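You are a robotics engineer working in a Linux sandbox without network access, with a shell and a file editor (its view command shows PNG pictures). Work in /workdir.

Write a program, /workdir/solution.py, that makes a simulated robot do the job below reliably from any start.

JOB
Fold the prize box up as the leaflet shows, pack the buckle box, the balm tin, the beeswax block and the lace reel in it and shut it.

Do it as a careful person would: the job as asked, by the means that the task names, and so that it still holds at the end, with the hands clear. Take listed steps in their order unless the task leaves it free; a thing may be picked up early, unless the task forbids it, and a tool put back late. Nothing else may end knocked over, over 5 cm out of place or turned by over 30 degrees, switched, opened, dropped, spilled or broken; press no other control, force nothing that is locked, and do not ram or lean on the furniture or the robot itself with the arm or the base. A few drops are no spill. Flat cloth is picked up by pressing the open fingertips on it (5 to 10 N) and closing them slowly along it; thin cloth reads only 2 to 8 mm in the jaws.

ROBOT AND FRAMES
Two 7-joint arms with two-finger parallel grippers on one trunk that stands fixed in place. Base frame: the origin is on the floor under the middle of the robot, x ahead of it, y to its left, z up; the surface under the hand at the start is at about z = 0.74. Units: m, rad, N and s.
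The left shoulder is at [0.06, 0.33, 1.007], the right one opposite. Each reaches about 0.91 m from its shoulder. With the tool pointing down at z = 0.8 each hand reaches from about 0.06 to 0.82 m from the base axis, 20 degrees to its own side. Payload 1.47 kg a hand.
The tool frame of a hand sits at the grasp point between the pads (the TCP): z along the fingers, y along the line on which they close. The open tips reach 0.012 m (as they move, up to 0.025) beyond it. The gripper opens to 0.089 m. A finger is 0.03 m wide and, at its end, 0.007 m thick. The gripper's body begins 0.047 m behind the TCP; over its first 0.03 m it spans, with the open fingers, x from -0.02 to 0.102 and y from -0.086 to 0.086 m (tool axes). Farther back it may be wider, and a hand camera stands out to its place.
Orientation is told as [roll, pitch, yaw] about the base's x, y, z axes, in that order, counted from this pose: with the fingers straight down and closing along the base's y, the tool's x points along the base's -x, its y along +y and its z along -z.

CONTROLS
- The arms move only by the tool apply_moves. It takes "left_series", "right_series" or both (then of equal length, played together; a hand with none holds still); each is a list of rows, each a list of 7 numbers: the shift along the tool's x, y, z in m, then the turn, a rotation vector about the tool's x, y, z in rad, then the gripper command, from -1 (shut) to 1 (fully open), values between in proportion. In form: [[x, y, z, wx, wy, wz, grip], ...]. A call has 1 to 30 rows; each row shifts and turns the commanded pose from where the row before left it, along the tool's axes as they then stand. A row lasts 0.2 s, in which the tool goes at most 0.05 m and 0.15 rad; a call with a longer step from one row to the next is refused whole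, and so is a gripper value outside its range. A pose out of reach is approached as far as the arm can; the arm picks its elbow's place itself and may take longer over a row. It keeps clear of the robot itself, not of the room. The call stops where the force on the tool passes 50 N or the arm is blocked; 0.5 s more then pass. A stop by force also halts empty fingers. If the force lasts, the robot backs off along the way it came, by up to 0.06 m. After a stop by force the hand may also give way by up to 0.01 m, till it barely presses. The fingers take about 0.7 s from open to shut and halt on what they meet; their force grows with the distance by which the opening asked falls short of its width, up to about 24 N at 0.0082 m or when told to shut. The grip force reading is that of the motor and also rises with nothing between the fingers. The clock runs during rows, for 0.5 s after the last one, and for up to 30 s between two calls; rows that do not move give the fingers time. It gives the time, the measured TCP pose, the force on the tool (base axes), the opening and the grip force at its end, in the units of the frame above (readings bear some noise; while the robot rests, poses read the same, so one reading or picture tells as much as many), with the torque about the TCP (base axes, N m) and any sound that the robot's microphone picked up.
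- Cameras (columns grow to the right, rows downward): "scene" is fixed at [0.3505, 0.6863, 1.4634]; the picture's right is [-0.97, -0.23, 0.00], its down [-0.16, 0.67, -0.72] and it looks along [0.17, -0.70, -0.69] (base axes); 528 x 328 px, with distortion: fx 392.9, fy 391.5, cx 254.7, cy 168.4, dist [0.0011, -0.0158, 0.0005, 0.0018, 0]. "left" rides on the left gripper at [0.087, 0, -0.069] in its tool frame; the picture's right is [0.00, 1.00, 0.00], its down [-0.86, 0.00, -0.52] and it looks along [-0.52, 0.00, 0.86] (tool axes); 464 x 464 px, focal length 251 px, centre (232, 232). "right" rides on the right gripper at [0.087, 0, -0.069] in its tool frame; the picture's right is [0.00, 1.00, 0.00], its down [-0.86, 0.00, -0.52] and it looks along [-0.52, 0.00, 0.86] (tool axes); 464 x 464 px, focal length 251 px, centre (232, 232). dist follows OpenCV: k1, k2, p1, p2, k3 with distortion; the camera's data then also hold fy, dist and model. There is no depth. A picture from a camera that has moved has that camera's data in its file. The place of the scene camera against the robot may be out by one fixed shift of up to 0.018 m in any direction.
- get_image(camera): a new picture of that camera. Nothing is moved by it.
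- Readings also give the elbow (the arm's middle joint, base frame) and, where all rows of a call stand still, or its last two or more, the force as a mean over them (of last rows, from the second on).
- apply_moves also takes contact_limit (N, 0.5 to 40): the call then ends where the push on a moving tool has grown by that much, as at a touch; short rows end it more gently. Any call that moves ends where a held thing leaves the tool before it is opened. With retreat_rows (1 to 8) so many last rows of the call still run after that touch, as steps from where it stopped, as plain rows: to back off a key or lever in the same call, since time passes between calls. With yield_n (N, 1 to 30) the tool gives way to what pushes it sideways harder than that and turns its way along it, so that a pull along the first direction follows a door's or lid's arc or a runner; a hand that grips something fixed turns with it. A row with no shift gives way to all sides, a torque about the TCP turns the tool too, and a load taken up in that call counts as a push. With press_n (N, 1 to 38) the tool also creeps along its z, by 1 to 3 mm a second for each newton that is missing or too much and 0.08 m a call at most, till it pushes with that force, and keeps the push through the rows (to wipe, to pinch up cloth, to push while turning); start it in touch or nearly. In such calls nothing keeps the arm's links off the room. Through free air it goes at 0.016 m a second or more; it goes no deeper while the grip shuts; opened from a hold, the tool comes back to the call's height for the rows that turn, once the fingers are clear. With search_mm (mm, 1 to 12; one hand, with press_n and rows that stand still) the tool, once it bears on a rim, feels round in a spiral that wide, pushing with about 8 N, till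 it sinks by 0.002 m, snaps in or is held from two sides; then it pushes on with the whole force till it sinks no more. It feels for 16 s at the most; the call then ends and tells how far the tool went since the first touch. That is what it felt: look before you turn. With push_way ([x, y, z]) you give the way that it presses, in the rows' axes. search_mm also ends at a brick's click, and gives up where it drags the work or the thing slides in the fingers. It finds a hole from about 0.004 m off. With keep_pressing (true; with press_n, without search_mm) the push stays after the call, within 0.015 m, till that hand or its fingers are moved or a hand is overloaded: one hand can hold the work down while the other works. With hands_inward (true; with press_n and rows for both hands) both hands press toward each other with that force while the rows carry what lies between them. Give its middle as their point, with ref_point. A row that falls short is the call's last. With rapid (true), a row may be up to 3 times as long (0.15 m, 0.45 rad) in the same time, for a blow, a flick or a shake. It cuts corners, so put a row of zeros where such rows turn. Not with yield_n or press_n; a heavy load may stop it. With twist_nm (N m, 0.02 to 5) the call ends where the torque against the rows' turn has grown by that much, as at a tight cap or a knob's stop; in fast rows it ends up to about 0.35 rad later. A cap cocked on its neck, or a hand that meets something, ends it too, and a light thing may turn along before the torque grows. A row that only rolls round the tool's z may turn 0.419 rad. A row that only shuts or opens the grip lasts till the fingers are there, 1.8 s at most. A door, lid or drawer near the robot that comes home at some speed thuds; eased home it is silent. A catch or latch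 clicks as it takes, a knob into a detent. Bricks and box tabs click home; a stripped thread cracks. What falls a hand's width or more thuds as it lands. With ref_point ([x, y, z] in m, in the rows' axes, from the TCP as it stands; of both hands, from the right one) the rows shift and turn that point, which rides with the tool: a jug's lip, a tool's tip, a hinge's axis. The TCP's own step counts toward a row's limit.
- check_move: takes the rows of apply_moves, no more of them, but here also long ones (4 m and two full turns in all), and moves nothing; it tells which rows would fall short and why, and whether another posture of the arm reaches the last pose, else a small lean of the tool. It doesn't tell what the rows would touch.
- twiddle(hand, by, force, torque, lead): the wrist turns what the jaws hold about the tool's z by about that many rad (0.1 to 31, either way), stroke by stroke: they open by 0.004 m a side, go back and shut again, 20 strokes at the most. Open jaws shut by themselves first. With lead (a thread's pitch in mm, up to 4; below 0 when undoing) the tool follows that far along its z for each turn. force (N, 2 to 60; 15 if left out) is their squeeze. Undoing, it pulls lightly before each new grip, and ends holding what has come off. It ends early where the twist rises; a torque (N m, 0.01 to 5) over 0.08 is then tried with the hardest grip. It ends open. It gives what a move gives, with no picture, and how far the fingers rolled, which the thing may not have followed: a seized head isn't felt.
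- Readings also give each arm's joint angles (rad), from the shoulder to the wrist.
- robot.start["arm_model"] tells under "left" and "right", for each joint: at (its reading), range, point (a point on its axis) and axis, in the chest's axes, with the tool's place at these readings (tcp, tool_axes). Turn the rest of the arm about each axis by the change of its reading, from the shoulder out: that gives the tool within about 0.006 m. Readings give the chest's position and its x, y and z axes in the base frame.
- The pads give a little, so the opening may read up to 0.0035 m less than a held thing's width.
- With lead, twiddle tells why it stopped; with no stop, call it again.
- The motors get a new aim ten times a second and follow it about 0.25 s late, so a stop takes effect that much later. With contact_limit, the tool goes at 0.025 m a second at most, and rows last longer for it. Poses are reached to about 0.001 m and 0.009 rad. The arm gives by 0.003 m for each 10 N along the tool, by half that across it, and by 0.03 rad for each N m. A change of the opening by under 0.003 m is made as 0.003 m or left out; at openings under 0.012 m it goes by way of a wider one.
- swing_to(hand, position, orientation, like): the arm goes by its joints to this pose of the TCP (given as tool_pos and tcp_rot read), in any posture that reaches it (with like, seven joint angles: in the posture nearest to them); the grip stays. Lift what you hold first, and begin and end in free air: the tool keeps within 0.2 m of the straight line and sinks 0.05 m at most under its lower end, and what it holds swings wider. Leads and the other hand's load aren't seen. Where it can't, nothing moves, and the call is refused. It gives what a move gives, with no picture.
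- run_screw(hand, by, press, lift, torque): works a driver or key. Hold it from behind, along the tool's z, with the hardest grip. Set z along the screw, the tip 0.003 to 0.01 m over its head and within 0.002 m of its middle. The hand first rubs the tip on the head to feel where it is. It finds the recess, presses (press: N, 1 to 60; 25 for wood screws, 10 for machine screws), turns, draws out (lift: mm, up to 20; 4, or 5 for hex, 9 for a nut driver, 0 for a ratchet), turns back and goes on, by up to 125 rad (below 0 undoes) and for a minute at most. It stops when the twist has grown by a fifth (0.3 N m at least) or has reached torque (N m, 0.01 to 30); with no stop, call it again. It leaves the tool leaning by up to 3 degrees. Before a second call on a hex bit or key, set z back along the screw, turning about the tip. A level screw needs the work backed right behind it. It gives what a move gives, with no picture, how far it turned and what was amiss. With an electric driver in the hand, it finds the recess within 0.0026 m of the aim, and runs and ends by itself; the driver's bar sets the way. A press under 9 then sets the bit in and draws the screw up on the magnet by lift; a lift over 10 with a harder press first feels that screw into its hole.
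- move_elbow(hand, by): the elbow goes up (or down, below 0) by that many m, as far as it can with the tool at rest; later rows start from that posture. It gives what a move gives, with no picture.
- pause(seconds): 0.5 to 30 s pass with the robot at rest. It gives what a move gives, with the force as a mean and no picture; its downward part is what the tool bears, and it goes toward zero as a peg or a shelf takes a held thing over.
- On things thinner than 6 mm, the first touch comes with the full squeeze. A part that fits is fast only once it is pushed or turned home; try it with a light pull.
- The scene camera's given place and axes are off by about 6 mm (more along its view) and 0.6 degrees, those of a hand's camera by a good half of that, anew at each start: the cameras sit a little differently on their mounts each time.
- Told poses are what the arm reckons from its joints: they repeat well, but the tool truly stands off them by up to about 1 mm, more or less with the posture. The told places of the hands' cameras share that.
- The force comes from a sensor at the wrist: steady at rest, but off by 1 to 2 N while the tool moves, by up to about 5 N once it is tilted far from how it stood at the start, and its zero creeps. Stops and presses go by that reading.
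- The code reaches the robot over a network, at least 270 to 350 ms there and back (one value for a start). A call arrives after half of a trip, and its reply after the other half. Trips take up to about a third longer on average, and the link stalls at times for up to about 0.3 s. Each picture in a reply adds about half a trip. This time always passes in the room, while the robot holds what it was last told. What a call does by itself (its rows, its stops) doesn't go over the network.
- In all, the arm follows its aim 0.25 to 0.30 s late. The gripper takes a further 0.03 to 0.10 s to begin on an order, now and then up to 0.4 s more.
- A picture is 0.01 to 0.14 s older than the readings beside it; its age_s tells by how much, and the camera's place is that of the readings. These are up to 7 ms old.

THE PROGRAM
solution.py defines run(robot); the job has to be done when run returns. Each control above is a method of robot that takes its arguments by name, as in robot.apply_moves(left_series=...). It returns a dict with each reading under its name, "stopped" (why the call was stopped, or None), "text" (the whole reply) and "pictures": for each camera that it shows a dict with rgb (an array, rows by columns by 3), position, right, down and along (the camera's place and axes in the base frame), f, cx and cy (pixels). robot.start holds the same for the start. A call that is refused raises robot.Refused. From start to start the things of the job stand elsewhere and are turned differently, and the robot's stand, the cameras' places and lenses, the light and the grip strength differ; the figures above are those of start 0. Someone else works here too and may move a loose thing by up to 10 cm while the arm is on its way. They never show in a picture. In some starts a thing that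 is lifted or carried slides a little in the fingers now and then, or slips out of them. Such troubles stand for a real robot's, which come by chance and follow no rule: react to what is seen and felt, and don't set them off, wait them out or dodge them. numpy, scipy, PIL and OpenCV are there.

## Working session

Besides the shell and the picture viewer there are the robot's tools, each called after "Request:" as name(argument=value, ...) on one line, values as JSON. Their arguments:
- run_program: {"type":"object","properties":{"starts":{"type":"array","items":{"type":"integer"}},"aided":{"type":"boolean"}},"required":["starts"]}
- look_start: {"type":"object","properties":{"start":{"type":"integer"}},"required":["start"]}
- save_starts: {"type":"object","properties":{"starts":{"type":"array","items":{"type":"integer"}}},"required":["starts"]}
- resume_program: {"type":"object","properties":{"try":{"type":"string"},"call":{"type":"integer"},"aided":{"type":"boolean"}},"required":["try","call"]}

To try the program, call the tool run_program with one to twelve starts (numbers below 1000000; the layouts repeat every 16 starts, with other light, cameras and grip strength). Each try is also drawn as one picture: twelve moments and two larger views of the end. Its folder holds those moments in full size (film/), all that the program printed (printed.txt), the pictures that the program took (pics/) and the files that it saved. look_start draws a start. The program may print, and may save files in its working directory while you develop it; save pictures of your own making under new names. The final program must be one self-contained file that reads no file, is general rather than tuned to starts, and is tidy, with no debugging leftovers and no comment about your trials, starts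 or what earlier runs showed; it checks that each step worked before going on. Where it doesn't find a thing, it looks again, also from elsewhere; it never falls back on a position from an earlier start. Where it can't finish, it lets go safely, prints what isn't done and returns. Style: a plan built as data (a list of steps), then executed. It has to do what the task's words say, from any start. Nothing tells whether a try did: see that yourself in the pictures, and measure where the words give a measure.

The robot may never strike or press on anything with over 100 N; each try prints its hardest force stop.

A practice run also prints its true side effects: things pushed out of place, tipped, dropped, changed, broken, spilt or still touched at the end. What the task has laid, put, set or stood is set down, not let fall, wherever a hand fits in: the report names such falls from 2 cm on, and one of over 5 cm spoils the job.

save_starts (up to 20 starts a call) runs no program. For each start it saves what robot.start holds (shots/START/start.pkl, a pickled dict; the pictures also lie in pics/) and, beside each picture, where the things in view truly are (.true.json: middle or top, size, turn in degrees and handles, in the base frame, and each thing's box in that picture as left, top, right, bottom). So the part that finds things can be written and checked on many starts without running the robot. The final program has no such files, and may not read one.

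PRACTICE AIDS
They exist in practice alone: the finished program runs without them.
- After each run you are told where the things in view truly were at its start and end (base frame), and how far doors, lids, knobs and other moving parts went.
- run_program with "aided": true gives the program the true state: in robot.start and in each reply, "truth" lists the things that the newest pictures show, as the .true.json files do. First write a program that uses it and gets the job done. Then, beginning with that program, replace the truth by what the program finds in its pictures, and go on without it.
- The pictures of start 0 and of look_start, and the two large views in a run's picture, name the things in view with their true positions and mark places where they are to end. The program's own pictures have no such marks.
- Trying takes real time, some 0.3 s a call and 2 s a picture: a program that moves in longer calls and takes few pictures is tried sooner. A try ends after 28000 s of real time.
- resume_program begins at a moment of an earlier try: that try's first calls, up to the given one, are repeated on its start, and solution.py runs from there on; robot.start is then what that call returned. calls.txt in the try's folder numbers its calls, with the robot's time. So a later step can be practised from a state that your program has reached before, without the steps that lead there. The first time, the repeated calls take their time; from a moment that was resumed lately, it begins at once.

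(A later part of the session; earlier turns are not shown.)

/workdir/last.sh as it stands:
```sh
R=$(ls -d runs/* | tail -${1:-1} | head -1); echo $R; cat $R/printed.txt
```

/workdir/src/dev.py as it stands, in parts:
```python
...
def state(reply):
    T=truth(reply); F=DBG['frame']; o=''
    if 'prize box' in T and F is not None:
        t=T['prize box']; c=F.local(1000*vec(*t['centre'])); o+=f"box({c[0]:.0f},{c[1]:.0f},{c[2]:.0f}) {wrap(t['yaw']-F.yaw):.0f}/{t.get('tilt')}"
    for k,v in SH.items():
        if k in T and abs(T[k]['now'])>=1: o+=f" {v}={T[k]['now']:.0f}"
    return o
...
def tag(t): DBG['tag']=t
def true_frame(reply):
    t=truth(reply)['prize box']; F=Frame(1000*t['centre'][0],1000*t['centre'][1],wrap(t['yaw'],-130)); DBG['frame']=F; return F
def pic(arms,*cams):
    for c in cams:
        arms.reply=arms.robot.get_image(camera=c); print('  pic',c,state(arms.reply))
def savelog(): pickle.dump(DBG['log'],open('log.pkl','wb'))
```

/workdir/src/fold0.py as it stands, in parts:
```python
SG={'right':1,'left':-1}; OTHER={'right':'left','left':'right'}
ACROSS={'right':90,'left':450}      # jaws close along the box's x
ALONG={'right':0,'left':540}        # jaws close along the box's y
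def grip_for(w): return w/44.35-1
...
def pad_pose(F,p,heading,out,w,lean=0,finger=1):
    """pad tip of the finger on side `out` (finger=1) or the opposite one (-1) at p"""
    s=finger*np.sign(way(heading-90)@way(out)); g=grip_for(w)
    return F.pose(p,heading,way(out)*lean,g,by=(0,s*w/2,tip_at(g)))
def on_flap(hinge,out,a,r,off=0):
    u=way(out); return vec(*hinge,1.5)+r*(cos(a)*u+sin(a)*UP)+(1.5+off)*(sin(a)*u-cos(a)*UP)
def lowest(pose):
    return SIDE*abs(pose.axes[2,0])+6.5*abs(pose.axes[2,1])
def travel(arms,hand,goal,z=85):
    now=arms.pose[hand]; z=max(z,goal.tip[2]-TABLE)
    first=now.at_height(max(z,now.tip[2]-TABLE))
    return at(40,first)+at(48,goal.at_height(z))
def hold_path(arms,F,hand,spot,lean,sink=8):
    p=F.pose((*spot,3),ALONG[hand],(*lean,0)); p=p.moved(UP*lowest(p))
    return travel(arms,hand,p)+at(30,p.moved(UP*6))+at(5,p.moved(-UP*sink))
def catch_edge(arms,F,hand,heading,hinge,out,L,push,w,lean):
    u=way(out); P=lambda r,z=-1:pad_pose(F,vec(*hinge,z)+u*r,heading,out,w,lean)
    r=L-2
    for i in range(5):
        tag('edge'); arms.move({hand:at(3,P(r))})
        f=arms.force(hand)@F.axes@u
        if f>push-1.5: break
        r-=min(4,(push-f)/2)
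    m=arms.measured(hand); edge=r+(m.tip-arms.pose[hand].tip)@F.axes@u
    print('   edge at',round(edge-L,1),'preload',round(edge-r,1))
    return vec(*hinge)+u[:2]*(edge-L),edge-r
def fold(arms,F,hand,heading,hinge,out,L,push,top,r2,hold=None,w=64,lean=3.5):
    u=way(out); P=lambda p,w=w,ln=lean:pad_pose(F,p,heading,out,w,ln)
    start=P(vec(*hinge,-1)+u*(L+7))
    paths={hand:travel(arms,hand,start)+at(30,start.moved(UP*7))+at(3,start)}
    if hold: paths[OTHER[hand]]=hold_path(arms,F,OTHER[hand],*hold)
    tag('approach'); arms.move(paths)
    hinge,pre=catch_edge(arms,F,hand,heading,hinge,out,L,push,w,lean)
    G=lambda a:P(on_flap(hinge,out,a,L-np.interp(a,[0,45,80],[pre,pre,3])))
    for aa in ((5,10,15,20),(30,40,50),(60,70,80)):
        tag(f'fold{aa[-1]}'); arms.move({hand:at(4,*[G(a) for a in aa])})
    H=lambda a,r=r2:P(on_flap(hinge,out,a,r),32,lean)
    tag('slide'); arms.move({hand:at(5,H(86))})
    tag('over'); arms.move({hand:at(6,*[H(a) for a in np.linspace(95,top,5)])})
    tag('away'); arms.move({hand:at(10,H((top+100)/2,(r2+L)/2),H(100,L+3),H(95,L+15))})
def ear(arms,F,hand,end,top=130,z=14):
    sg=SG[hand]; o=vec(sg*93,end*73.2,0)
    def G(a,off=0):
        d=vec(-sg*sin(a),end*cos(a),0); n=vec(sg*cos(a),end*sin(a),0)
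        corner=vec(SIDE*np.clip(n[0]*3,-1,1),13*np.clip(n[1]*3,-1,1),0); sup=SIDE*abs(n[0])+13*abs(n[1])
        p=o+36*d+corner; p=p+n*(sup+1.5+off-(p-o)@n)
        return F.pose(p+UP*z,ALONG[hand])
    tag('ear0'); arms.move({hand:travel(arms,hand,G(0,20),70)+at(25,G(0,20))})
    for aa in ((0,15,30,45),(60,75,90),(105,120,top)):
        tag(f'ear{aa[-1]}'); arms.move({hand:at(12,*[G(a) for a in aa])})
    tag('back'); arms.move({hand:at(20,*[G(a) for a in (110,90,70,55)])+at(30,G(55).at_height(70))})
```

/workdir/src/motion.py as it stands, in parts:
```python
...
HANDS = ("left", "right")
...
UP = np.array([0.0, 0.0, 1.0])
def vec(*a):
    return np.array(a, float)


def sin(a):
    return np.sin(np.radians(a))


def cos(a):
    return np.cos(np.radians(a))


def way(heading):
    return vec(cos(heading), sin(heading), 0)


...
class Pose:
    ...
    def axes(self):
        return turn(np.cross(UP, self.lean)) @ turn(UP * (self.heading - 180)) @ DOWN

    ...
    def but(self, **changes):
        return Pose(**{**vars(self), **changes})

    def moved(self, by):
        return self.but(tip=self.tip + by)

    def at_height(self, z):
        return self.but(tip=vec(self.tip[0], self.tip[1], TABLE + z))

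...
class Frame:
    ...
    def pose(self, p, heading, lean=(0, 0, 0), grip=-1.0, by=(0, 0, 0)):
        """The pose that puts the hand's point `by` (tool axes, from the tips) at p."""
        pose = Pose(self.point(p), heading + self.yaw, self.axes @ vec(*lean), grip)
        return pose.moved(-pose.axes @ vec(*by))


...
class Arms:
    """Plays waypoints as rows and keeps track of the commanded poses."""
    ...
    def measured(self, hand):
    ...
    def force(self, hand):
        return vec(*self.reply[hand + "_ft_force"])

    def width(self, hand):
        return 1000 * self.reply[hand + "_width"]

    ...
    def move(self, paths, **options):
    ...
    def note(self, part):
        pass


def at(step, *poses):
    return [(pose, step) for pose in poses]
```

```bash
cd /workdir && sh last.sh | head -30 | cut -c1-200
```

```text
runs/013_start11
turn t=6.8 L(-186.1,-0.6,208.3) e1.7/0.5 R(170.1,0.2,199.7) e0.4/0.2 box(0,0,1) 0/0 
turn t=8.2 L(-169.7,0.4,199.0) e1.1/0.4 R(170.1,0.2,199.7) e0.4/0.2 box(0,0,1) 0/0 
approach t=11.4 L(-53.3,1.5,6.0) e7.5/0.4 lF(-3.2,-4.7,14.6) R(116.0,-0.1,-2.2) e1.8/0.4 w64 rF(-0.0,-2.0,4.2) box(0,0,1) 0/0 
edge t=12.9 lF(-3.3,-4.8,14.8) R(107.9,0.2,-1.9) e2.5/0.4 w65 rF(3.2,-0.2,3.0) box(0,0,1) 0/0 
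edge t=14.2 lF(-3.3,-4.7,14.6) R(107.1,0.4,-2.4) e4.9/0.6 w66 rF(9.2,-0.8,3.3) box(0,0,1) 0/0 
edge t=15.2 lF(-4.2,-4.1,14.5) R(106.1,0.3,-2.5) e4.8/0.6 w66 rF(9.2,0.3,3.6) box(-1,1,1) 0/0 
edge t=16.4 lF(-4.4,-4.1,14.6) R(105.7,0.3,-2.5) e5.3/0.7 w66 rF(10.5,0.5,3.1) box(-1,1,1) 0/0 
   edge at -2.6 preload 5.1
fold20 t=18.2 lF(-5.4,-3.8,15.1) R(102.6,-0.5,10.8) e4.4/0.5 w66 rF(9.1,1.1,-1.7) box(-3,1,2) 0/1 RS=13 
fold50 t=20.3 lF(-5.5,-3.5,14.9) R(89.9,-0.6,31.6) e3.7/0.7 w66 rF(7.9,-0.7,2.2) box(-3,1,1) 0/0 RS=44 LS=1 
fold80 t=22.6 lF(-5.1,-3.2,14.4) R(68.4,-0.1,45.5) e2.9/0.6 w66 rF(5.2,-1.1,4.0) box(-3,1,1) 0/0 RS=72 LS=1 
slide t=24.1 lF(-5.4,-3.3,15.1) R(77.3,0.6,39.8) e2.0/0.2 w34 rF(1.8,-0.2,1.8) box(-3,1,1) 0/0 RS=102 LS=1 
over t=26.9 lF(-5.0,-3.2,14.5) R(49.3,0.4,30.4) e1.9/0.1 w33 rF(2.0,-0.4,3.3) box(-3,1,1) 0/0 RS=130 LS=1 
away t=29.0 lF(-4.8,-2.8,14.2) R(68.8,-0.3,66.5) e0.5/0.3 w32 box(-3,1,1) 0/0 RS=67 LS=1 
apart t=33.1 L(-128.6,0.7,89.4) e1.7/0.2 R(130.4,-0.4,90.7) e0.9/0.2 box(-3,1,2) 0/0 RS=67 LS=1 
approach t=35.8 L(-114.7,0.7,-2.5) e1.6/0.3 w64 lF(-0.6,-0.8,3.6) R(54.4,0.4,6.6) e7.8/0.2 rF(0.1,-6.1,18.4) box(-3,1,1) 0/0 RS=67 LS=1 
edge t=37.3 L(-110.0,1.3,-3.3) e4.0/0.9 w66 lF(-7.4,-0.7,6.1) rF(0.1,-5.7,18.0) box(-3,1,1) 0/0 RS=67 LS=1 
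edge t=38.4 L(-109.6,1.3,-3.5) e5.3/1.0 w66 lF(-9.3,-1.6,6.0) rF(0.8,-5.6,17.8) box(-3,1,1) 0/0 RS=67 LS=1 
edge t=39.5 L(-109.3,1.6,-3.5) e5.9/1.2 w67 lF(-10.5,-1.3,6.5) rF(1.0,-4.9,17.5) box(-2,1,1) 0/0 RS=67 LS=1 
   edge at 1.0 preload 5.7
fold20 t=41.4 L(-106.8,1.1,8.1) e6.7/0.7 w66 lF(-7.5,1.0,-1.8) rF(3.3,-4.6,18.4) box(0,2,3) 0/1 RS=67 LS=9 
fold50 t=43.5 L(-88.7,0.4,30.1) e1.5/0.2 w64 rF(6.2,-3.3,17.7) box(1,2,1) 0/0 RS=67 LS=8 
fold80 t=45.8 L(-69.3,0.6,43.1) e1.0/0.2 w64 rF(5.7,-3.2,17.5) box(1,2,1) 0/0 RS=67 LS=8 
slide t=47.3 L(-79.8,0.5,37.7) e0.9/0.3 w32 rF(5.7,-3.0,17.5) box(1,2,1) 0/0 RS=67 LS=8 
over t=50.0 L(-51.0,1.0,28.1) e1.6/0.3 w32 rF(5.4,-2.8,17.2) box(0,2,1) 0/0 RS=67 LS=8 
away t=52.1 L(-72.7,0.4,65.6) e0.7/0.3 w32 rF(5.0,-2.8,16.8) box(0,2,1) 0/0 RS=67 LS=8 
ear0 t=56.2 L(-129.0,-108.9,13.0) e1.2/0.2 rF(4.5,-2.5,17.0) box(0,2,1) 0/0 RS=67 LS=8 
ear45 t=58.3 L(-83.0,-112.0,13.0) e1.4/0.1 rF(4.4,-2.3,16.3) box(0,2,1) 0/0 RS=67 LS=8 
ear90 t=60.0 L(-56.4,-86.5,12.5) e2.0/0.2 rF(4.6,-2.8,16.7) box(0,2,1) 0/0 RS=67 LS=8 
```

```bash
cd /workdir && for r in 009 010; do echo == $r; cat runs/${r}_start11/printed.txt | sed -e 's/ e[0-9.]*\/[0-9.]*//' -e 's/box\[[^]]*\] -9[0-9]\/[0-9]*//' | cut -c1-130; done
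```

```text
== 009
 t=23.3 R tip[90.9  1.6 43.2] F[18.5 -7.4 26. ] w50 (lF[-8. -5. 29.])   RS=60 
push90 t=25.4 R tip[67.7 -0.3 39.1] F[ 2.  -0.3  3.2] w45 (lF[-8. -5. 29.])   RS=99 
   rel t=30.1 R tip[110.3  -0.2  17.5] F[ 0.8 -0.6 -0.1] w18 (lF[-7. -5. 29.])   RS=55 
  RS=55
push110 t=37.3 R tip[68.9  0.2 35.2] F[ 4.1 -0.5  0. ] w19 (lF[-7. -5. 29.])   RS=115 
   rel t=40.8 R tip[102.6   0.3  27.4] F[ 0.4 -0.   0.1] w18 (lF[-6. -4. 29.])   RS=67 
  RS=67
push130 t=48.0 R tip[57.5  0.3 30.3] F[ 4.3 -0.3  0.7] w19 (lF[-6. -4. 28.])   RS=134 
   rel t=51.5 R tip[92.4  0.1 34.3] F[ 0.1 -0.3  0.1] w18 (lF[-6. -4. 28.])   RS=80 
  RS=80
push150 t=58.6 R tip[52.1  0.3 25.4] F[12.  -3.7 11.3] w20 (lF[-5. -3. 28.])   RS=144 RFE=-18 RBE=-18 
   rel t=62.9 R tip[80.2 -0.6 36.3] F[1.3 0.6 0.5] w18 (lF[-5. -4. 28.])   RS=98 RFE=-9 RBE=-9 
  RS=98 RFE=-9 RBE=-9
push170 t=70.2 R tip[46.8 -0.5 15.9] F[12.  -7.5 19.6] w20 (lF[-5. -3. 27.])   RS=161 RFE=-76 RBE=-76 
   rel t=73.7 R tip[67.5 -0.7 34.8] F[ 0.4 -0.8  1. ] w18 (lF[-5. -3. 28.])   RS=118 RFE=-38 RBE=-38 
  RS=118 RFE=-38 RBE=-38
  RS=118 RFE=-38 RBE=-38
  RS=118 RFE=-38 RBE=-38
  RS=118 RFE=-38 RBE=-38
   pic scene   RS=118 RFE=-38 RBE=-38
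== 010
 t=21.8 R tip[101.4  -1.3  38.3] F[ 0.1 -0.1  0.5] w89 (lF[-7. -5. 29.])   RS=20 
 t=23.2 R tip[105.8   0.   61.8] F[ 0.   0.1 -0.1] w89 (lF[-7. -5. 29.])   RS=20 
 t=27.6 R tip[145.6   2.5   3.1] F[ 7.9 -0.3  2.5] w0 (lF[-7. -5. 29.])   RS=27 
90 t=30.3 R tip[99.7  0.1 36.4] F[ 3.2 -0.4 -1.4] w0 (lF[-7. -5. 29.])   RS=96 
  wait 1   RS=96 [ 2.9 -0.5 -1.1]
rel t=34.6 R tip[133.5   1.1  11.1] F[-0.2 -0.2  0. ] w0 (lF[-7. -5. 29.])   RS=51 
  wait 2   RS=51 [-0.2 -0.3  0. ]
  wait 4   RS=51 [ 0.1 -0.   0. ]
90 t=44.7 R tip[99.4  0.5 37.4] F[ 2.8 -0.  -1. ] w0 (lF[-6. -4. 28.])   RS=97 
  wait 1   RS=97 [ 2.9 -0.  -1.2]
  wait 5   RS=97 [ 2.9  0.3 -1.1]
  wait 14   RS=97 [ 2.5  0.4 -0.9]
rel t=69.7 R tip[133.2   0.9  11.1] F[-0.1  0.   0.2] w0 (lF[-5. -3. 28.])   RS=56 
  wait 2   RS=56 [-0.  -0.3  0.2]
  wait 4   RS=56 [-0.1 -0.3  0.4]
cyc t=83.8 R tip[99.2  0.1 37.6] F[ 2.4 -1.1 -0.1] w0 (lF[-4. -3. 27.])   RS=98 
  wait 1   RS=97 [ 1.9 -1.   0.7]
rel t=88.1 R tip[133.3   0.7  11.5] F[-0.1  0.2 -0.1] w0 (lF[-4. -3. 27.])   RS=57 
  wait 2   RS=57 [-0.3 -0.2  0.3]
  wait 4   RS=57 [-0.3 -0.3  0.1]
135 t=98.4 R tip[72.4  0.9 28.4] F[ 3.9 -0.2  1. ] w0 (lF[-3. -2. 27.])   RS=134 
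  wait 1   RS=134 [3.9 0.3 0.8]
back t=101.6 R tip[85.8  1.  36.6] F[0.3 0.5 2.4] w0 (lF[-4. -2. 27.])   RS=112 
back t=102.9 R tip[98.1  1.  39.4] F[ 0.2 -0.7  5. ] w0 (lF[-4. -2. 27.])   RS=98 
back t=104.2 R tip[111.3   0.9  39. ] F[ 1.8 -3.  11.6] w0 (lF[-3. -2. 26.])   RS=82 
back t=105.5 R tip[125.2   0.8  34.6] F[ 9.3 -6.8 19.9] w0 (lF[-3. -2. 26.])   RS=65 
  wait 2   RS=65 [ 9.1 -6.1 19.5]
  wait 4   RS=64 [ 8.8 -5.4 18.8]
  wait 10   RS=64 [ 8.7 -4.  17.9]
clock: 124.2
left_tool_pos: [0.4134, -0.0766, 0.7641]
left_tcp_rot: [-0.709, -0.016, 0.0]
left_ft_force: [-2.1, 4.0, 26.7]
left_mean force: [-2.11, 3.8, 26.6]
left_still pressing with: 28
left_moment: [0.03, 0.08, 0.02]
left_width: 0.0
left_grasp_force: 20.5
left_joint angles: [2.883, -0.84, -2.248, 2.33, -0.396, -0.094, -2.405]
left_elbow: [0.303, 0.3519, 1.178]
right_tool_pos: [0.4137, -0.2574, 0.798]
right_tcp_rot: [0.267, -0.005, 0.002]
right_ft_force: [-4.0, -8.7, 17.9]
right_mean force: [-4.64, -8.71, 18.34]
right_moment: [0.19, 0.04, 0.08]
right_width: 0.0
right_grasp_force: 20.5
right_joint angles: [1.571, -0.829, -1.623, 2.599, -0.915, 0.737, -2.443]
right_elbow: [0.1121, -0.5481, 1.203]
chest position: [-0.0006, -0.0, 1.007]
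chest axes: [[1.0, 0.0, 0.0008], [0.0, 1.0, -0.0001], [-0.0008, 0.0001, 1.0]]
vert every row is in reach
vertx every row is in reach
```

```bash
cd /workdir && python3 - <<'E'
s=open('src/fold0.py').read()
s=s.replace("def hold_path(arms,F,hand,spot,lean,sink=8):\n    p=F.pose((*spot,3),ALONG[hand],(*lean,0)); p=p.moved(UP*lowest(p))",
"def hold_path(arms,F,hand,spot,lean,sink=11,heading=None):\n    p=F.pose((*spot,2),ALONG[hand] if heading is None else heading,(*lean,0)); p=p.moved(UP*lowest(p))")
a=s.index("def fold("); b=s.index("def ear(")
s=s[:a]+'''def lift(arms,F,hand,heading,hinge,out,L,push,hold=None,w=50,lean=4.5,extra=0,top=72):
    u=way(out); P=lambda p,w=w,ln=lean:pad_pose(F,p,heading,out,w,ln)
    start=P(vec(*hinge,-1)+u*(L+7))
    paths={hand:travel(arms,hand,start)+at(30,start.moved(UP*7))+at(3,start)}
    if hold: paths[OTHER[hand]]=hold_path(arms,F,OTHER[hand],*hold)
    tag('approach'); arms.move(paths)
    hinge,pre=catch_edge(arms,F,hand,heading,hinge,out,L,push,w,lean)
    G=lambda a:P(on_flap(hinge,out,a,L-np.interp(a,[0,15,45,72],[pre,pre+extra,pre+extra,4+extra])),w,np.interp(a,[30,72],[lean,18]))
    for aa in ((5,10,15,20),(30,40,50),(60,top)):
        tag(f'fold{aa[-1]}'); arms.move({hand:at(5,*[G(a) for a in aa])})
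    return hinge
def fold(arms,F,hand,heading,hinge,out,L,push,top,r2,hold=None,w=50,wait=3):
    hinge=lift(arms,F,hand,heading,hinge,out,L,push,hold)
    H=lambda a,r=r2,w=w:pad_pose(F,on_flap(hinge,out,a,r),heading,out,w,np.interp(a,[72,110],[18,24]))
    tag('slide'); arms.move({hand:at(5,H(76))})
    tag('over'); arms.move({hand:at(6,*[H(a,r2,np.interp(a,[80,120],[w,26])) for a in np.linspace(85,top,7)])})
    arms.reply=arms.robot.pause(seconds=wait); arms.note({})
    tag('away'); arms.move({hand:at(10,H((top+100)/2,(r2+L)/2,26),H(100,L+3,26),H(95,L+15,26))})
def roll_over(arms,F,hand):
    hd=ALONG[hand]; out=270
    hinge=lift(arms,F,hand,hd,(0,-76.5),out,102.5,7,((0,35),(0,20),11,ACROSS[OTHER[hand]]),extra=2)
    y0=hinge[1]
    P=lambda p,w,ln,f=1:pad_pose(F,p,hd,out,w,ln,f)
    tag('slide'); arms.move({hand:at(5,P(on_flap(hinge,out,76,90),50,16))})
    tag('up'); arms.move({hand:at(6,P(on_flap(hinge,out,92,90),50,12))})
    def top(b,r=40,off=0):   # b: lean of the inner wall from upright
        c=vec(0,y0,50.5)+6.7*vec(0,sin(min(b,90)),cos(min(b,90)))
        return c+(r-6.7)*vec(0,sin(b),cos(b))+(1.5+off)*vec(0,-cos(b),sin(b))
    for bb in ((15,30),(45,60),(75,90)):
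        tag(f'over{bb[-1]}'); arms.move({hand:at(6,*[P(top(b),np.interp(b,[0,60],[50,24]),8) for b in bb])})
    pic(arms,'left','right')
    tag('shut'); arms.move({hand:at(2,P(top(92),14,6),P(top(92),4,4),P(top(92),0,0))})
    tag('open'); arms.move({hand:at(2,P(top(92),0,-4,-1),P(top(92),20,-4,-1),P(top(92),46,-4,-1))})
    for bb in ((100,110),(120,135),(150,160),(170,),(176,),(180,)):
        ps=[top(b,42) for b in bb]
        tag(f'down{bb[-1]}'); arms.move({hand:at(3,*[P(p,p[1]-(y0-2),0,-1) for p in ps])})
    pic(arms,'left','right')
    tag('let'); arms.move({hand:at(3,arms.pose[hand].but(grip=grip_for(30)),arms.pose[hand].but(grip=grip_for(30)))})
    tag('out'); arms.move({hand:at(20,arms.pose[hand].at_height(90))})
'''+s[b:]
s=s.replace("for aa in ((0,15,30,45),(60,75,90),(105,120,top)):","for aa in ((0,15,30,45,60,75,90,105,120,top),):")
open('src/fold0.py','w').write(s)
s=open('src/dev.py').read()
s=s.replace("if k in T and abs(T[k]['now'])>=1:","if k in T and abs(T[k]['now'])>=2:")
open('src/dev.py','w').write(s)
E
cat > e6.py <<'E'
def run(robot):
    arms=Arms(robot); F=true_frame(robot.start)
    tag('turn'); arms.move({'right':at(45,F.pose((170,0,200),90)),'left':at(45,F.pose((-170,0,200),540))})
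    fold(arms,F,'right',90,(91.5,0),0,49,11,140,36,((-20,0),(-22,0)))
    tag('apart'); arms.move({h:travel(arms,h,F.pose((SG[h]*130,0,90),hd)) for h,hd in(('right',0),('left',450))})
    fold(arms,F,'left',450,(-91.5,0),180,49,11,140,36,((20,0),(22,0)))
    ear(arms,F,'left',-1,140); ear(arms,F,'left',1,140)
    tag('apart'); arms.move({h:travel(arms,h,F.pose((SG[h]*130,0,90),ALONG[h])) for h in HANDS})
    tag('hold'); arms.move({'left':hold_path(arms,F,'left',(-40,0),(-18,0),6)})
    ear(arms,F,'right',1,140); ear(arms,F,'right',-1,140)
    tag('apart'); arms.move({'right':travel(arms,'right',F.pose((30,-150,100),0)),'left':travel(arms,'left',F.pose((-30,50,100),450))})
    pic(arms,'left','right')
    roll_over(arms,F,'right')
    tag('apart'); arms.move({'right':travel(arms,'right',F.pose((90,-50,130),0)),'left':travel(arms,'left',F.pose((-60,60,130),450))})
    pic(arms,'left','right'); savelog()
E
cat src/motion.py src/dev.py src/fold0.py e6.py > solution.py && python3 -c "import solution"
```

```text
(no output)
```

Request:
run_program(starts=[11], aided=true)

```text
start 11: the program ran to its end; ended at 152 s after 68 calls; force stops 0; side effects: none; picture: runs/014_start11/film.png
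truly, at the start (base frame, m): prize box middle [0.411, -0.125, 0.741], turned -90.0 degrees; buckle box middle [0.55, 0.165, 0.762], turned -147.0 degrees; prize box inside top [0.412, -0.125, 0.743], turned -90.0 degrees; balm tin middle [0.491, 0.258, 0.762], turned -147.0 degrees; beeswax block middle [0.406, 0.204, 0.761], turned -147.0 degrees; lace reel middle [0.466, 0.111, 0.762], turned -147.0 degrees; prize box back wall middle [0.512, -0.124, 0.741], turned to -0.0 degrees (shut 90.0, open 0.0); prize box left back ear middle [0.511, -0.008, 0.741], turned to 0.0 degrees (shut 90.0, open 0.0); prize box left side middle [0.41, -0.009, 0.741], turned to 0.0 degrees (shut 90.0, open 0.0); prize box lid middle [0.608, -0.124, 0.741], turned to 0.0 degrees (shut 90.0, open 0.0); prize box right back ear middle [0.512, -0.24, 0.741], turned to 0.0 degrees (shut 90.0, open 0.0); prize box right side middle [0.411, -0.241, 0.741], turned to 0.0 degrees (shut 90.0, open 0.0); prize box left lid wing middle [0.611, -0.018, 0.741], turned to 0.0 degrees (shut 90.0, open 0.0); prize box front wall middle [0.309, -0.125, 0.741], turned to -0.0 degrees (shut 90.0, open 0.0); prize box right lid wing middle [0.611, -0.23, 0.741], turned to 0.0 degrees (shut 90.0, open 0.0); small prize board middle [0.481, 0.18, 0.746], turned -147.0 degrees
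truly, at the end (base frame, m): prize box middle [0.416, -0.127, 0.742], turned -90.0 degrees; buckle box middle [0.55, 0.165, 0.762], turned -147.0 degrees; prize box inside top [0.418, -0.127, 0.743], turned -90.0 degrees; balm tin middle [0.491, 0.258, 0.762], turned -147.0 degrees; beeswax block middle [0.406, 0.204, 0.761], turned -147.0 degrees; lace reel middle [0.466, 0.111, 0.762], turned -147.0 degrees; prize box left back ear middle [0.5, -0.054, 0.772], turned to 67.4 degrees (shut 90.0, open 0.0); prize box right front ear middle [0.329, -0.199, 0.772], turned to 62.9 degrees (shut 90.0, open 0.0); prize box right side middle [0.416, -0.224, 0.765], turned to 75.0 degrees (shut 90.0, open 0.0); prize box left side middle [0.416, -0.029, 0.765], turned to 75.3 degrees (shut 90.0, open 0.0); prize box back wall middle [0.517, -0.127, 0.742], turned to 0.0 degrees (shut 90.0, open 0.0); prize box front wall middle [0.315, -0.126, 0.742], turned to 0.0 degrees (shut 90.0, open 0.0); prize box right back ear middle [0.499, -0.2, 0.772], turned to 69.5 degrees (shut 90.0, open 0.0); prize box left front ear middle [0.331, -0.054, 0.772], turned to 64.8 degrees (shut 90.0, open 0.0); prize box wall top middle [0.287, -0.126, 0.742], turned to -0.0 degrees (shut 90.0, open 0.0); prize box inner wall middle [0.26, -0.126, 0.742], turned to 0.0 degrees (shut 90.0, open 0.0)
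truly, parts that move: prize box back wall turns from 90 (shut) to 0 (open) degrees: -0 at the start, -0 to -0 on the way, 0 at the end; prize box left back ear turns from 90 (shut) to 0 (open) degrees: 0 at the start, -3.5 to 132.6 on the way, 67.4 at the end; prize box left side turns from 90 (shut) to 0 (open) degrees: 0 at the start, 0 to 136.2 on the way, 75.3 at the end; prize box lid turns from 90 (shut) to 0 (open) degrees: 0 at the start, 0 to 0 on the way, -0 at the end; prize box right back ear turns from 90 (shut) to 0 (open) degrees: 0 at the start, -3.7 to 137.2 on the way, 69.5 at the end; prize box right side turns from 90 (shut) to 0 (open) degrees: 0 at the start, 0 to 136.3 on the way, 75 at the end; prize box left lid wing turns from 90 (shut) to 0 (open) degrees: 0 at the start, 0 to 0 on the way, 0 at the end; prize box front wall turns from 90 (shut) to 0 (open) degrees: -0 at the start, -0 to -0 on the way, 0 at the end
5 LS=75 RFE=63 LFE=65 RBE=70 LBE=67 
fold72 t=118.2 lF(-3.0,-2.9,17.2) R(-0.0,-88.2,99.5) e1.1/0.4 w50 box(2,5,1) 0/0 RS=75 LS=75 RFE=63 LFE=65 RBE=70 LBE=67 
slide t=119.7 lF(-2.7,-2.8,17.0) R(-0.6,-80.7,94.3) e1.4/0.2 w50 box(2,5,1) 0/0 RS=75 LS=75 RFE=63 LFE=65 RBE=70 LBE=67 
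up t=121.6 lF(-3.0,-2.8,17.3) R(-0.2,-55.0,94.9) e0.5/0.1 w50 box(2,5,1) 0/0 RS=75 LS=75 RFE=63 LFE=65 RBE=70 LBE=67 
over30 t=123.3 lF(-2.8,-2.7,17.0) R(-0.3,-45.0,89.1) e1.3/0.3 w37 box(2,6,1) 0/0 RS=75 LS=75 RFE=63 LFE=65 RBE=70 LBE=67 
over60 t=125.0 lF(-2.5,-2.5,16.8) R(-0.1,-36.4,75.0) e1.3/0.2 w24 box(2,6,1) 0/0 RS=75 LS=75 RFE=63 LFE=65 RBE=70 LBE=67 
over90 t=126.6 lF(-2.1,-2.0,16.3) R(-0.5,-30.1,55.0) e1.2/0.2 w24 box(2,6,1) 0/0 RS=75 LS=75 RFE=63 LFE=65 RBE=70 LBE=67 
  pic left box(2,6,1) 0/0 RS=75 LS=75 RFE=63 LFE=65 RBE=70 LBE=67
  pic right box(2,6,1) 0/0 RS=75 LS=75 RFE=63 LFE=65 RBE=70 LBE=67
shut t=130.3 lF(-2.2,-2.2,16.7) R(0.2,-41.6,52.0) e1.2/0.1 box(2,6,1) 0/0 RS=75 LS=75 RFE=63 LFE=65 RBE=70 LBE=67 
open t=134.0 lF(-1.9,-2.0,16.4) R(0.0,-65.8,51.9) e1.5/0.4 w46 box(2,6,1) 0/0 RS=75 LS=75 RFE=63 LFE=65 RBE=70 LBE=67 
down110 t=135.9 lF(-2.1,-2.2,16.7) R(-0.3,-63.2,39.8) e1.3/0.3 w43 box(2,6,1) 0/0 RS=75 LS=75 RFE=63 LFE=65 RBE=70 LBE=67 
down135 t=137.8 lF(-1.7,-2.0,16.4) R(0.2,-67.0,27.2) e1.3/0.3 w35 box(2,6,1) 0/0 RS=75 LS=75 RFE=63 LFE=65 RBE=70 LBE=67 
down160 t=139.7 lF(-1.7,-2.0,16.5) R(-0.5,-73.1,19.5) e1.4/0.2 w22 box(2,6,1) 0/0 RS=75 LS=75 RFE=63 LFE=65 RBE=70 LBE=67 
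down170 t=141.0 lF(-1.7,-1.9,16.6) R(-0.2,-76.5,17.7) e1.7/0.2 w16 box(2,6,1) 0/0 RS=75 LS=75 RFE=63 LFE=65 RBE=70 LBE=67 
down176 t=142.1 lF(-1.6,-1.7,16.2) R(-0.1,-78.3,16.3) e1.2/0.2 w13 box(2,6,1) 0/0 RS=75 LS=75 RFE=63 LFE=65 RBE=70 LBE=67 
down180 t=143.7 lF(-1.6,-1.7,16.3) R(-0.3,-79.3,16.7) e1.5/0.2 w10 box(2,6,1) 0/0 RS=75 LS=75 RFE=63 LFE=65 RBE=70 LBE=67 
  pic left box(2,6,1) 0/0 RS=75 LS=75 RFE=63 LFE=65 RBE=70 LBE=67
  pic right box(2,6,1) 0/0 RS=75 LS=75 RFE=63 LFE=65 RBE=70 LBE=67
let t=146.5 lF(-1.5,-1.7,16.3) R(-0.3,-79.8,15.9) e1.4/0.5 w30 box(2,6,1) 0/0 RS=75 LS=75 RFE=63 LFE=65 RBE=70 LBE=67 
out t=148.4 lF(-1.5,-1.8,16.3) R(-0.5,-79.9,90.7) e1.7/0.4 w30 box(2,6,1) 0/0 RS=75 LS=75 RFE=63 LFE=65 RBE=70 LBE=67 
apart t=150.7 L(-59.8,61.0,129.4) e1.1/0.2 R(90.1,-50.6,130.5) e0.8/0.1 box(2,5,2) 0/0 RS=75 LS=75 RFE=63 LFE=65 RBE=70 LBE=67 
  pic left box(2,5,2) 0/0 RS=75 LS=75 RFE=63 LFE=65 RBE=70 LBE=67
  pic right box(2,5,2) 0/0 RS=75 LS=75 RFE=63 LFE=65 RBE=70 LBE=67
```

```bash
cd /workdir && sh last.sh | head -48 | cut -c1-170; tail -32 runs/014_start11/calls.txt | cut -c1-80
```

```text
runs/014_start11
turn t=6.8 L(-186.1,-0.6,208.3) e1.7/0.5 R(170.1,0.2,199.7) e0.4/0.2 box(0,0,1) 0/0 
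turn t=8.3 L(-169.5,0.2,198.7) e1.4/0.3 R(170.2,0.2,199.7) e0.4/0.2 box(0,0,1) 0/0 
approach t=11.6 L(-17.9,1.6,7.6) e11.3/0.2 lF(-6.0,-6.9,21.8) R(123.1,0.3,1.2) e2.5/0.1 w50 rF(-0.2,-1.1,4.6) box(0,0,1) 0/0 
edge t=13.1 lF(-5.9,-6.7,21.6) R(115.4,0.4,1.1) e3.1/0.3 w51 rF(3.4,-0.8,4.9) box(1,1,1) 0/0 
edge t=14.4 lF(-6.2,-6.8,21.8) R(114.5,0.7,0.8) e5.4/0.5 w52 rF(9.9,0.9,2.6) box(1,1,1) 0/0 
   edge at -0.9 preload 4.9
fold20 t=16.1 lF(-6.4,-6.9,21.9) R(112.3,0.4,14.8) e4.8/0.4 w52 rF(9.5,2.4,-1.6) box(1,1,1) 0/0 RS=16 
fold50 t=18.2 lF(-6.1,-6.6,21.8) R(99.8,0.3,38.4) e4.7/0.8 w52 rF(8.2,-1.1,2.6) box(0,1,1) 0/0 RS=45 
fold72 t=20.1 lF(-6.2,-6.5,21.8) R(85.0,0.4,52.7) e4.8/0.6 w52 rF(6.5,-2.9,6.9) box(0,1,1) 0/0 RS=67 
slide t=22.0 lF(-6.0,-6.2,21.3) R(77.5,0.2,42.3) e1.2/0.1 w51 rF(2.9,0.5,0.5) box(0,1,1) 0/0 RS=75 
over t=24.3 lF(-5.9,-6.1,21.4) R(54.3,0.4,33.7) e3.2/0.4 w27 rF(4.3,-1.2,4.3) box(0,1,1) 0/0 RS=135 
over t=28.1 lF(-5.8,-5.9,21.5) rF(3.3,-0.9,4.7) box(0,1,1) 0/0 RS=136 RFE=-4 RBE=-4 
away t=30.3 lF(-5.7,-5.8,21.4) R(75.4,-0.1,70.9) e1.1/0.3 w26 box(1,1,1) 0/0 RS=78 
apart t=34.6 L(-129.6,0.3,89.5) e0.7/0.2 R(131.0,0.1,90.5) e1.1/0.2 box(0,1,2) 0/0 RS=78 
approach t=37.8 L(-121.3,0.4,0.5) e2.1/0.1 w50 lF(-0.2,-1.2,4.0) R(20.1,1.2,8.5) e11.9/0.5 rF(1.9,-8.5,28.6) box(0,2,1) 0/0 RS=78 
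edge t=39.3 L(-115.3,1.3,0.2) e2.7/0.4 w51 lF(-4.4,0.1,5.1) rF(1.8,-8.5,28.3) box(0,2,1) 0/0 RS=78 
edge t=40.6 L(-114.6,1.6,-0.0) e4.9/0.8 w52 lF(-9.0,-0.9,6.7) rF(1.7,-8.8,28.9) box(0,2,1) 0/0 RS=78 
edge t=41.6 L(-114.4,1.6,-0.3) e5.6/0.9 w52 lF(-10.3,-2.8,7.9) rF(2.2,-8.8,28.7) box(0,2,1) 0/0 RS=78 
   edge at -1.0 preload 5.3
fold20 t=43.4 L(-113.0,1.6,11.1) e7.3/0.6 w52 lF(-8.5,1.7,-2.0) rF(2.2,-8.6,28.9) box(0,2,1) 0/0 RS=78 LS=13 
fold50 t=45.5 L(-100.9,1.8,36.0) e6.4/1.0 w52 lF(-10.3,-0.6,3.6) rF(2.9,-8.6,28.7) box(0,2,1) 0/0 RS=78 LS=42 
fold72 t=47.3 L(-84.6,2.2,52.0) e4.7/0.8 w51 lF(-7.3,-1.6,7.9) rF(2.7,-8.0,28.4) box(0,2,1) 0/0 RS=78 LS=68 
slide t=48.6 L(-77.8,0.7,41.5) e1.8/0.6 w50 lF(-3.0,0.0,1.9) rF(2.5,-7.9,28.2) box(0,2,1) 0/0 RS=78 LS=79 
over t=51.0 L(-54.3,0.8,32.5) e2.7/0.3 w27 lF(-5.3,-1.0,4.5) rF(2.6,-7.8,28.1) box(0,2,1) 0/0 RS=78 LS=136 LFE=-2 LBE=-2 
over t=54.8 lF(-4.8,-0.5,4.1) rF(2.7,-7.5,27.9) box(0,2,1) 0/0 RS=78 LS=136 LFE=-4 LBE=-4 
away t=56.9 L(-74.1,0.3,69.6) e0.8/0.4 w26 rF(2.5,-7.5,27.8) box(0,2,1) 0/0 RS=78 LS=78 
ear0 t=61.4 L(-128.6,-108.1,13.4) e1.5/0.1 rF(2.5,-7.7,28.2) box(0,3,1) 0/0 RS=78 LS=78 
ear140 t=65.3 L(-53.0,-58.8,13.4) e1.2/0.1 lF(0.6,-0.6,0.6) rF(2.6,-7.4,27.9) box(0,3,1) 0/0 RS=78 LS=80 LFE=128 
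back t=67.8 L(-78.8,-107.5,69.8) e0.8/0.1 rF(2.8,-7.6,28.2) box(0,3,1) 0/0 RS=78 LS=72 LFE=65 
ear0 t=70.5 L(-128.7,110.3,14.0) e1.3/0.1 rF(2.4,-6.7,27.1) box(0,3,1) 0/0 RS=78 LS=72 LFE=65 
ear140 t=74.4 L(-52.9,60.7,13.7) e1.4/0.2 lF(0.5,0.8,0.4) rF(2.3,-7.1,27.7) box(0,3,1) 0/0 RS=78 LS=80 LFE=65 LBE=133 
back t=76.7 L(-79.3,108.7,69.2) e1.0/0.1 rF(2.5,-6.9,27.2) box(0,3,1) 0/0 RS=78 LS=75 LFE=65 LBE=68 
apart t=78.8 L(-129.4,1.2,89.2) e1.6/0.2 R(131.2,-0.1,91.0) e1.5/0.4 box(0,3,2) 0/0 RS=78 LS=75 LFE=65 LBE=68 
hold t=81.8 L(-38.4,1.6,6.7) e6.5/0.3 lF(-2.4,-3.6,12.4) box(0,3,1) 0/0 RS=78 LS=75 LFE=65 LBE=68 
ear0 t=84.0 lF(-2.8,-3.8,13.0) R(129.5,109.9,14.2) e0.7/0.3 box(0,3,1) 0/0 RS=78 LS=75 LFE=65 LBE=68 
ear140 t=88.0 lF(-2.5,-3.6,12.7) R(54.0,59.0,14.4) e0.7/0.3 rF(-1.0,0.4,0.2) box(0,3,1) 0/0 RS=79 LS=75 LFE=65 RBE=137 LBE=68 
back t=90.2 lF(-1.9,-3.1,11.6) R(80.0,106.9,70.3) e1.4/0.3 box(0,4,1) 0/0 RS=75 LS=75 LFE=65 RBE=70 LBE=68 
ear0 t=92.9 lF(-1.8,-3.2,12.9) R(129.5,-110.1,14.3) e0.9/0.3 box(0,4,1) 0/0 RS=75 LS=75 LFE=65 RBE=70 LBE=68 
ear140 t=96.8 lF(-1.9,-3.1,12.6) R(53.9,-60.1,14.4) e0.7/0.3 box(0,4,1) 0/0 RS=81 LS=75 RFE=124 LFE=65 RBE=70 LBE=68 
back t=99.3 lF(-2.0,-2.9,12.3) R(79.3,-108.2,70.3) e0.3/0.4 box(1,4,1) 0/0 RS=75 LS=75 RFE=63 LFE=65 RBE=70 LBE=68 
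apart t=103.4 L(-29.5,51.4,99.8) e1.6/0.2 R(30.5,-150.3,100.5) e0.8/0.3 box(0,4,2) 0/0 RS=75 LS=75 RFE=63 LFE=65 RBE=70 LBE=68 
  pic left box(0,4,2) 0/0 RS=75 LS=75 RFE=63 LFE=65 RBE=70 LBE=68
  pic right box(0,4,2) 0/0 RS=75 LS=75 RFE=63 LFE=65 RBE=70 LBE=68
approach t=107.6 L(2.6,38.1,7.0) e11.6/0.6 lF(-4.8,-4.2,18.1) R(-0.5,-161.6,0.6) e2.0/0.3 w50 rF(1.1,-0.9,5.0) box(1,5,1) 0/0 RS=75 LS=75 RFE=63 LFE=65 RBE=70 LBE=67 
edge t=109.6 lF(-3.9,-3.4,17.4) R(-0.8,-159.0,-0.4) e7.2/1.5 w54 rF(-0.9,-17.9,11.1) box(1,5,1) 0/0 RS=75 LS=75 RFE=63 LFE=65 RBE=70 LBE=67 
   edge at 5.1 preload 7.1
fold20 t=112.2 lF(-4.0,-3.7,17.9) R(-0.4,-144.8,32.8) e1.1/0.3 w50 box(2,5,1) 0/0 RS=75 LS=75 RFE=63 LFE=65 RBE=70 LBE=67 
37 96.8 s apply_moves
38 99.3 s apply_moves
39 103.4 s apply_moves
40 103.8 s get_image
41 104.3 s get_image
42 107.6 s apply_moves
43 109.6 s apply_moves
44 112.2 s apply_moves
45 115.4 s apply_moves
46 118.2 s apply_moves
47 119.7 s apply_moves
48 121.6 s apply_moves
49 123.3 s apply_moves
50 125.0 s apply_moves
51 126.6 s apply_moves
52 127.0 s get_image
53 127.6 s get_image
54 130.3 s apply_moves
55 134.0 s apply_moves
56 135.9 s apply_moves
57 137.8 s apply_moves
58 139.7 s apply_moves
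59 141.0 s apply_moves
60 142.1 s apply_moves
61 143.7 s apply_moves
62 144.1 s get_image
63 144.6 s get_image
64 146.5 s apply_moves
65 148.4 s apply_moves
66 150.7 s apply_moves
67 151.1 s get_image
68 151.6 s get_image
```

```bash
cd /workdir && python3 - <<'E'
s=open('src/fold0.py').read()
a=s.index("def catch_edge("); b=s.index("def lift(")
s=s[:a]+'''def catch_edge(arms,F,hand,heading,hinge,out,L,push,w,lean,z):
    u=way(out); P=lambda r,z:pad_pose(F,vec(*hinge,z)+u*r,heading,out,w,lean)
    z+=max(0,arms.force(hand)[2]-1)/2.6
    o=OTHER[hand]; ease=arms.pose[o].moved(arms.force(o)*vec(1,1,0)/2.6)
    r=L-2
    for i in range(5):
        tag('edge'); arms.move({hand:at(3,P(r,z)) if i else at(3,P(L+7,z),P(r,z)),o:at(2,ease)})
        f=arms.force(hand)@F.axes@u
        if f>push-1.5: break
        r-=min(4,(push-f)/2)
    m=arms.measured(hand); edge=r+(m.tip-arms.pose[hand].tip)@F.axes@u+(arms.width(hand)-w)/2
    print('   edge at',round(edge-L,1),'preload',round(edge-r,1),'z',round(z,1))
    return vec(*hinge)+u[:2]*(edge-L),edge-r
'''+s[b:]
s=s.replace("catch_edge(arms,F,hand,heading,hinge,out,L,push,w,lean)\n    G","catch_edge(arms,F,hand,heading,hinge,out,L,push,w,lean,-1)\n    G")
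open('src/fold0.py','w').write(s)
E
cat > e7.py <<'E'
def run(robot):
    arms=Arms(robot); F=true_frame(robot.start); print([p.heading for p in arms.pose.values()])
    roll_over(arms,F,'right')
    tag('apart'); arms.move({'right':travel(arms,'right',F.pose((90,-50,130),0)),'left':travel(arms,'left',F.pose((-60,60,130),450))})
    pic(arms,'left','right'); savelog()
E
cat src/motion.py src/dev.py src/fold0.py e7.py > solution.py && python3 -c "import solution"
```

```text
(no output)
```

Request:
resume_program(try="runs/014_start11", call=41, aided=true)

```text
start 11: the program ran to its end; ended at 157 s after 31 calls; force stops 0; side effects: none; picture: runs/015_start11/film.png
truly, at the start (base frame, m): prize box middle [0.411, -0.125, 0.741], turned -90.0 degrees; buckle box middle [0.55, 0.165, 0.762], turned -147.0 degrees; prize box inside top [0.412, -0.125, 0.743], turned -90.0 degrees; balm tin middle [0.491, 0.258, 0.762], turned -147.0 degrees; beeswax block middle [0.406, 0.204, 0.761], turned -147.0 degrees; lace reel middle [0.466, 0.111, 0.762], turned -147.0 degrees; prize box back wall middle [0.512, -0.124, 0.741], turned to -0.0 degrees (shut 90.0, open 0.0); prize box left back ear middle [0.511, -0.008, 0.741], turned to 0.0 degrees (shut 90.0, open 0.0); prize box left side middle [0.41, -0.009, 0.741], turned to 0.0 degrees (shut 90.0, open 0.0); prize box lid middle [0.608, -0.124, 0.741], turned to 0.0 degrees (shut 90.0, open 0.0); prize box right back ear middle [0.512, -0.24, 0.741], turned to 0.0 degrees (shut 90.0, open 0.0); prize box right side middle [0.411, -0.241, 0.741], turned to 0.0 degrees (shut 90.0, open 0.0); prize box left lid wing middle [0.611, -0.018, 0.741], turned to 0.0 degrees (shut 90.0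, open 0.0); prize box front wall middle [0.309, -0.125, 0.741], turned to -0.0 degrees (shut 90.0, open 0.0); prize box right lid wing middle [0.611, -0.23, 0.741], turned to 0.0 degrees (shut 90.0, open 0.0); small prize board middle [0.481, 0.18, 0.746], turned -147.0 degrees
truly, at the end (base frame, m): prize box middle [0.416, -0.124, 0.742], turned -90.0 degrees; buckle box middle [0.55, 0.165, 0.762], turned -147.0 degrees; prize box inside top [0.418, -0.124, 0.743], turned -90.0 degrees; beeswax block middle [0.406, 0.204, 0.761], turned -147.0 degrees; lace reel middle [0.466, 0.111, 0.762], turned -147.0 degrees; prize box left back ear middle [0.5, -0.051, 0.772], turned to 67.4 degrees (shut 90.0, open 0.0); prize box right front ear middle [0.33, -0.197, 0.772], turned to 62.9 degrees (shut 90.0, open 0.0); prize box right side middle [0.416, -0.222, 0.765], turned to 75.0 degrees (shut 90.0, open 0.0); prize box left side middle [0.416, -0.027, 0.765], turned to 75.3 degrees (shut 90.0, open 0.0); prize box back wall middle [0.517, -0.124, 0.742], turned to 0.0 degrees (shut 90.0, open 0.0); prize box right back ear middle [0.499, -0.197, 0.772], turned to 69.5 degrees (shut 90.0, open 0.0); prize box front wall middle [0.315, -0.124, 0.742], turned to 0.0 degrees (shut 90.0, open 0.0); prize box left front ear middle [0.33, -0.052, 0.772], turned to 64.8 degrees (shut 90.0, open 0.0); prize box wall top middle [0.287, -0.124, 0.742], turned to -0.0 degrees (shut 90.0, open 0.0); prize box inner wall middle [0.26, -0.124, 0.742], turned to -0.0 degrees (shut 90.0, open 0.0); prize box left lid wing middle [0.616, -0.018, 0.742], turned to 0.0 degrees (shut 90.0, open 0.0)
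truly, parts that move: prize box back wall turns from 90 (shut) to 0 (open) degrees: -0 at the start, -0 to -0 on the way, 0 at the end; prize box left back ear turns from 90 (shut) to 0 (open) degrees: 0 at the start, -3.5 to 132.6 on the way, 67.4 at the end; prize box left side turns from 90 (shut) to 0 (open) degrees: 0 at the start, 0 to 136.2 on the way, 75.3 at the end; prize box lid turns from 90 (shut) to 0 (open) degrees: 0 at the start, 0 to 0 on the way, -0 at the end; prize box right back ear turns from 90 (shut) to 0 (open) degrees: 0 at the start, -3.7 to 137.2 on the way, 69.5 at the end; prize box right side turns from 90 (shut) to 0 (open) degrees: 0 at the start, 0 to 136.3 on the way, 75 at the end; prize box left lid wing turns from 90 (shut) to 0 (open) degrees: 0 at the start, 0 to 0 on the way, 0 at the end; prize box front wall turns from 90 (shut) to 0 (open) degrees: -0 at the start, -0 to -0 on the way, 0 at the end
-0.0,15.2) R(-0.9,-74.0,99.0) e1.1/0.4 w50 box(1,1,1) 0/0 RS=75 LS=75 RFE=63 LFE=65 RBE=70 LBE=67 
slide t=123.7 lF(0.5,0.1,15.2) R(-1.3,-65.4,94.2) e1.6/0.1 w50 box(1,1,1) 0/0 RS=75 LS=75 RFE=63 LFE=65 RBE=70 LBE=67 
up t=125.6 lF(0.4,-0.2,15.6) R(-0.8,-40.2,95.0) e0.9/0.2 w50 box(1,1,1) 0/0 RS=75 LS=75 RFE=63 LFE=65 RBE=70 LBE=67 
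over30 t=127.2 lF(0.4,-0.2,15.6) R(-0.9,-29.4,88.3) e1.1/0.5 w37 box(1,1,1) 0/0 RS=75 LS=75 RFE=63 LFE=65 RBE=70 LBE=67 
over60 t=129.0 lF(0.5,1.0,14.8) R(-2.2,-21.7,76.0) e3.1/0.7 w24 rF(0.1,-3.2,3.3) box(1,1,1) 0/0 RS=75 LS=75 RFE=63 LFE=65 RBE=70 LBE=67 
over90 t=130.7 lF(3.7,7.5,12.4) R(-4.8,-14.0,63.4) e10.6/3.6 w24 rF(0.3,-16.4,20.7) box(1,1,1) 0/0 RS=75 LS=75 RFE=63 LFE=65 RBE=70 LBE=67 
  pic left box(1,1,1) 0/0 RS=75 LS=75 RFE=63 LFE=65 RBE=70 LBE=67
  pic right box(1,1,1) 0/0 RS=75 LS=75 RFE=63 LFE=65 RBE=70 LBE=67
shut t=134.4 lF(0.3,1.3,15.2) R(-0.7,-27.8,51.1) e1.2/0.4 rF(-0.7,-3.1,0.5) box(1,1,1) 0/0 RS=75 LS=75 RFE=63 LFE=65 RBE=70 LBE=67 
open t=138.7 lF(-1.8,2.4,15.4) R(-0.4,-51.3,51.1) e1.6/0.4 w45 rF(0.3,-1.8,-3.3) box(0,3,1) 0/0 RS=75 LS=75 RFE=63 LFE=65 RBE=70 LBE=67 
down110 t=140.5 lF(-1.7,1.9,15.1) R(-0.6,-48.1,40.4) e1.8/0.3 w42 box(0,3,1) 0/0 RS=75 LS=75 RFE=63 LFE=65 RBE=70 LBE=67 
down135 t=142.5 lF(-1.7,1.7,15.4) R(-1.4,-52.2,26.4) e1.6/0.3 w34 box(0,3,1) 0/0 RS=75 LS=75 RFE=63 LFE=65 RBE=70 LBE=67 
down160 t=144.4 lF(-1.7,1.7,15.0) R(-0.8,-58.2,19.1) e1.2/0.3 w22 box(0,3,1) 0/0 RS=75 LS=75 RFE=63 LFE=65 RBE=70 LBE=67 
down170 t=145.7 lF(-1.7,1.9,14.9) R(-0.9,-61.1,17.3) e1.4/0.3 w16 box(0,3,1) 0/0 RS=75 LS=75 RFE=63 LFE=65 RBE=70 LBE=67 
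down176 t=147.4 lF(-1.6,1.7,15.0) R(-0.7,-63.2,16.4) e1.2/0.3 w12 box(0,3,1) 0/0 RS=75 LS=75 RFE=63 LFE=65 RBE=70 LBE=67 
down180 t=149.0 lF(-1.6,1.7,15.0) R(-1.3,-64.1,16.6) e1.8/0.3 w10 box(0,3,1) 0/0 RS=75 LS=75 RFE=63 LFE=65 RBE=70 LBE=67 
  pic left box(0,3,1) 0/0 RS=75 LS=75 RFE=63 LFE=65 RBE=70 LBE=67
  pic right box(0,3,1) 0/0 RS=75 LS=75 RFE=63 LFE=65 RBE=70 LBE=67
let t=151.7 lF(-1.5,1.7,15.0) R(-1.3,-64.3,15.7) e1.4/0.3 w30 box(0,3,1) 0/0 RS=75 LS=75 RFE=63 LFE=65 RBE=70 LBE=67 
out t=153.6 lF(-1.6,1.7,15.0) R(-1.2,-64.0,91.1) e1.7/0.2 w30 box(0,3,1) 0/0 RS=75 LS=75 RFE=63 LFE=65 RBE=70 LBE=67 
apart t=156.0 L(-60.0,60.1,129.7) e0.3/0.2 R(88.4,-50.1,130.3) e1.6/0.3 box(-1,1,2) 0/0 RS=75 LS=75 RFE=63 LFE=65 RBE=70 LBE=67 
  pic left box(-1,1,2) 0/0 RS=75 LS=75 RFE=63 LFE=65 RBE=70 LBE=67
  pic right box(-1,1,2) 0/0 RS=75 LS=75 RFE=63 LFE=65 RBE=70 LBE=67
```

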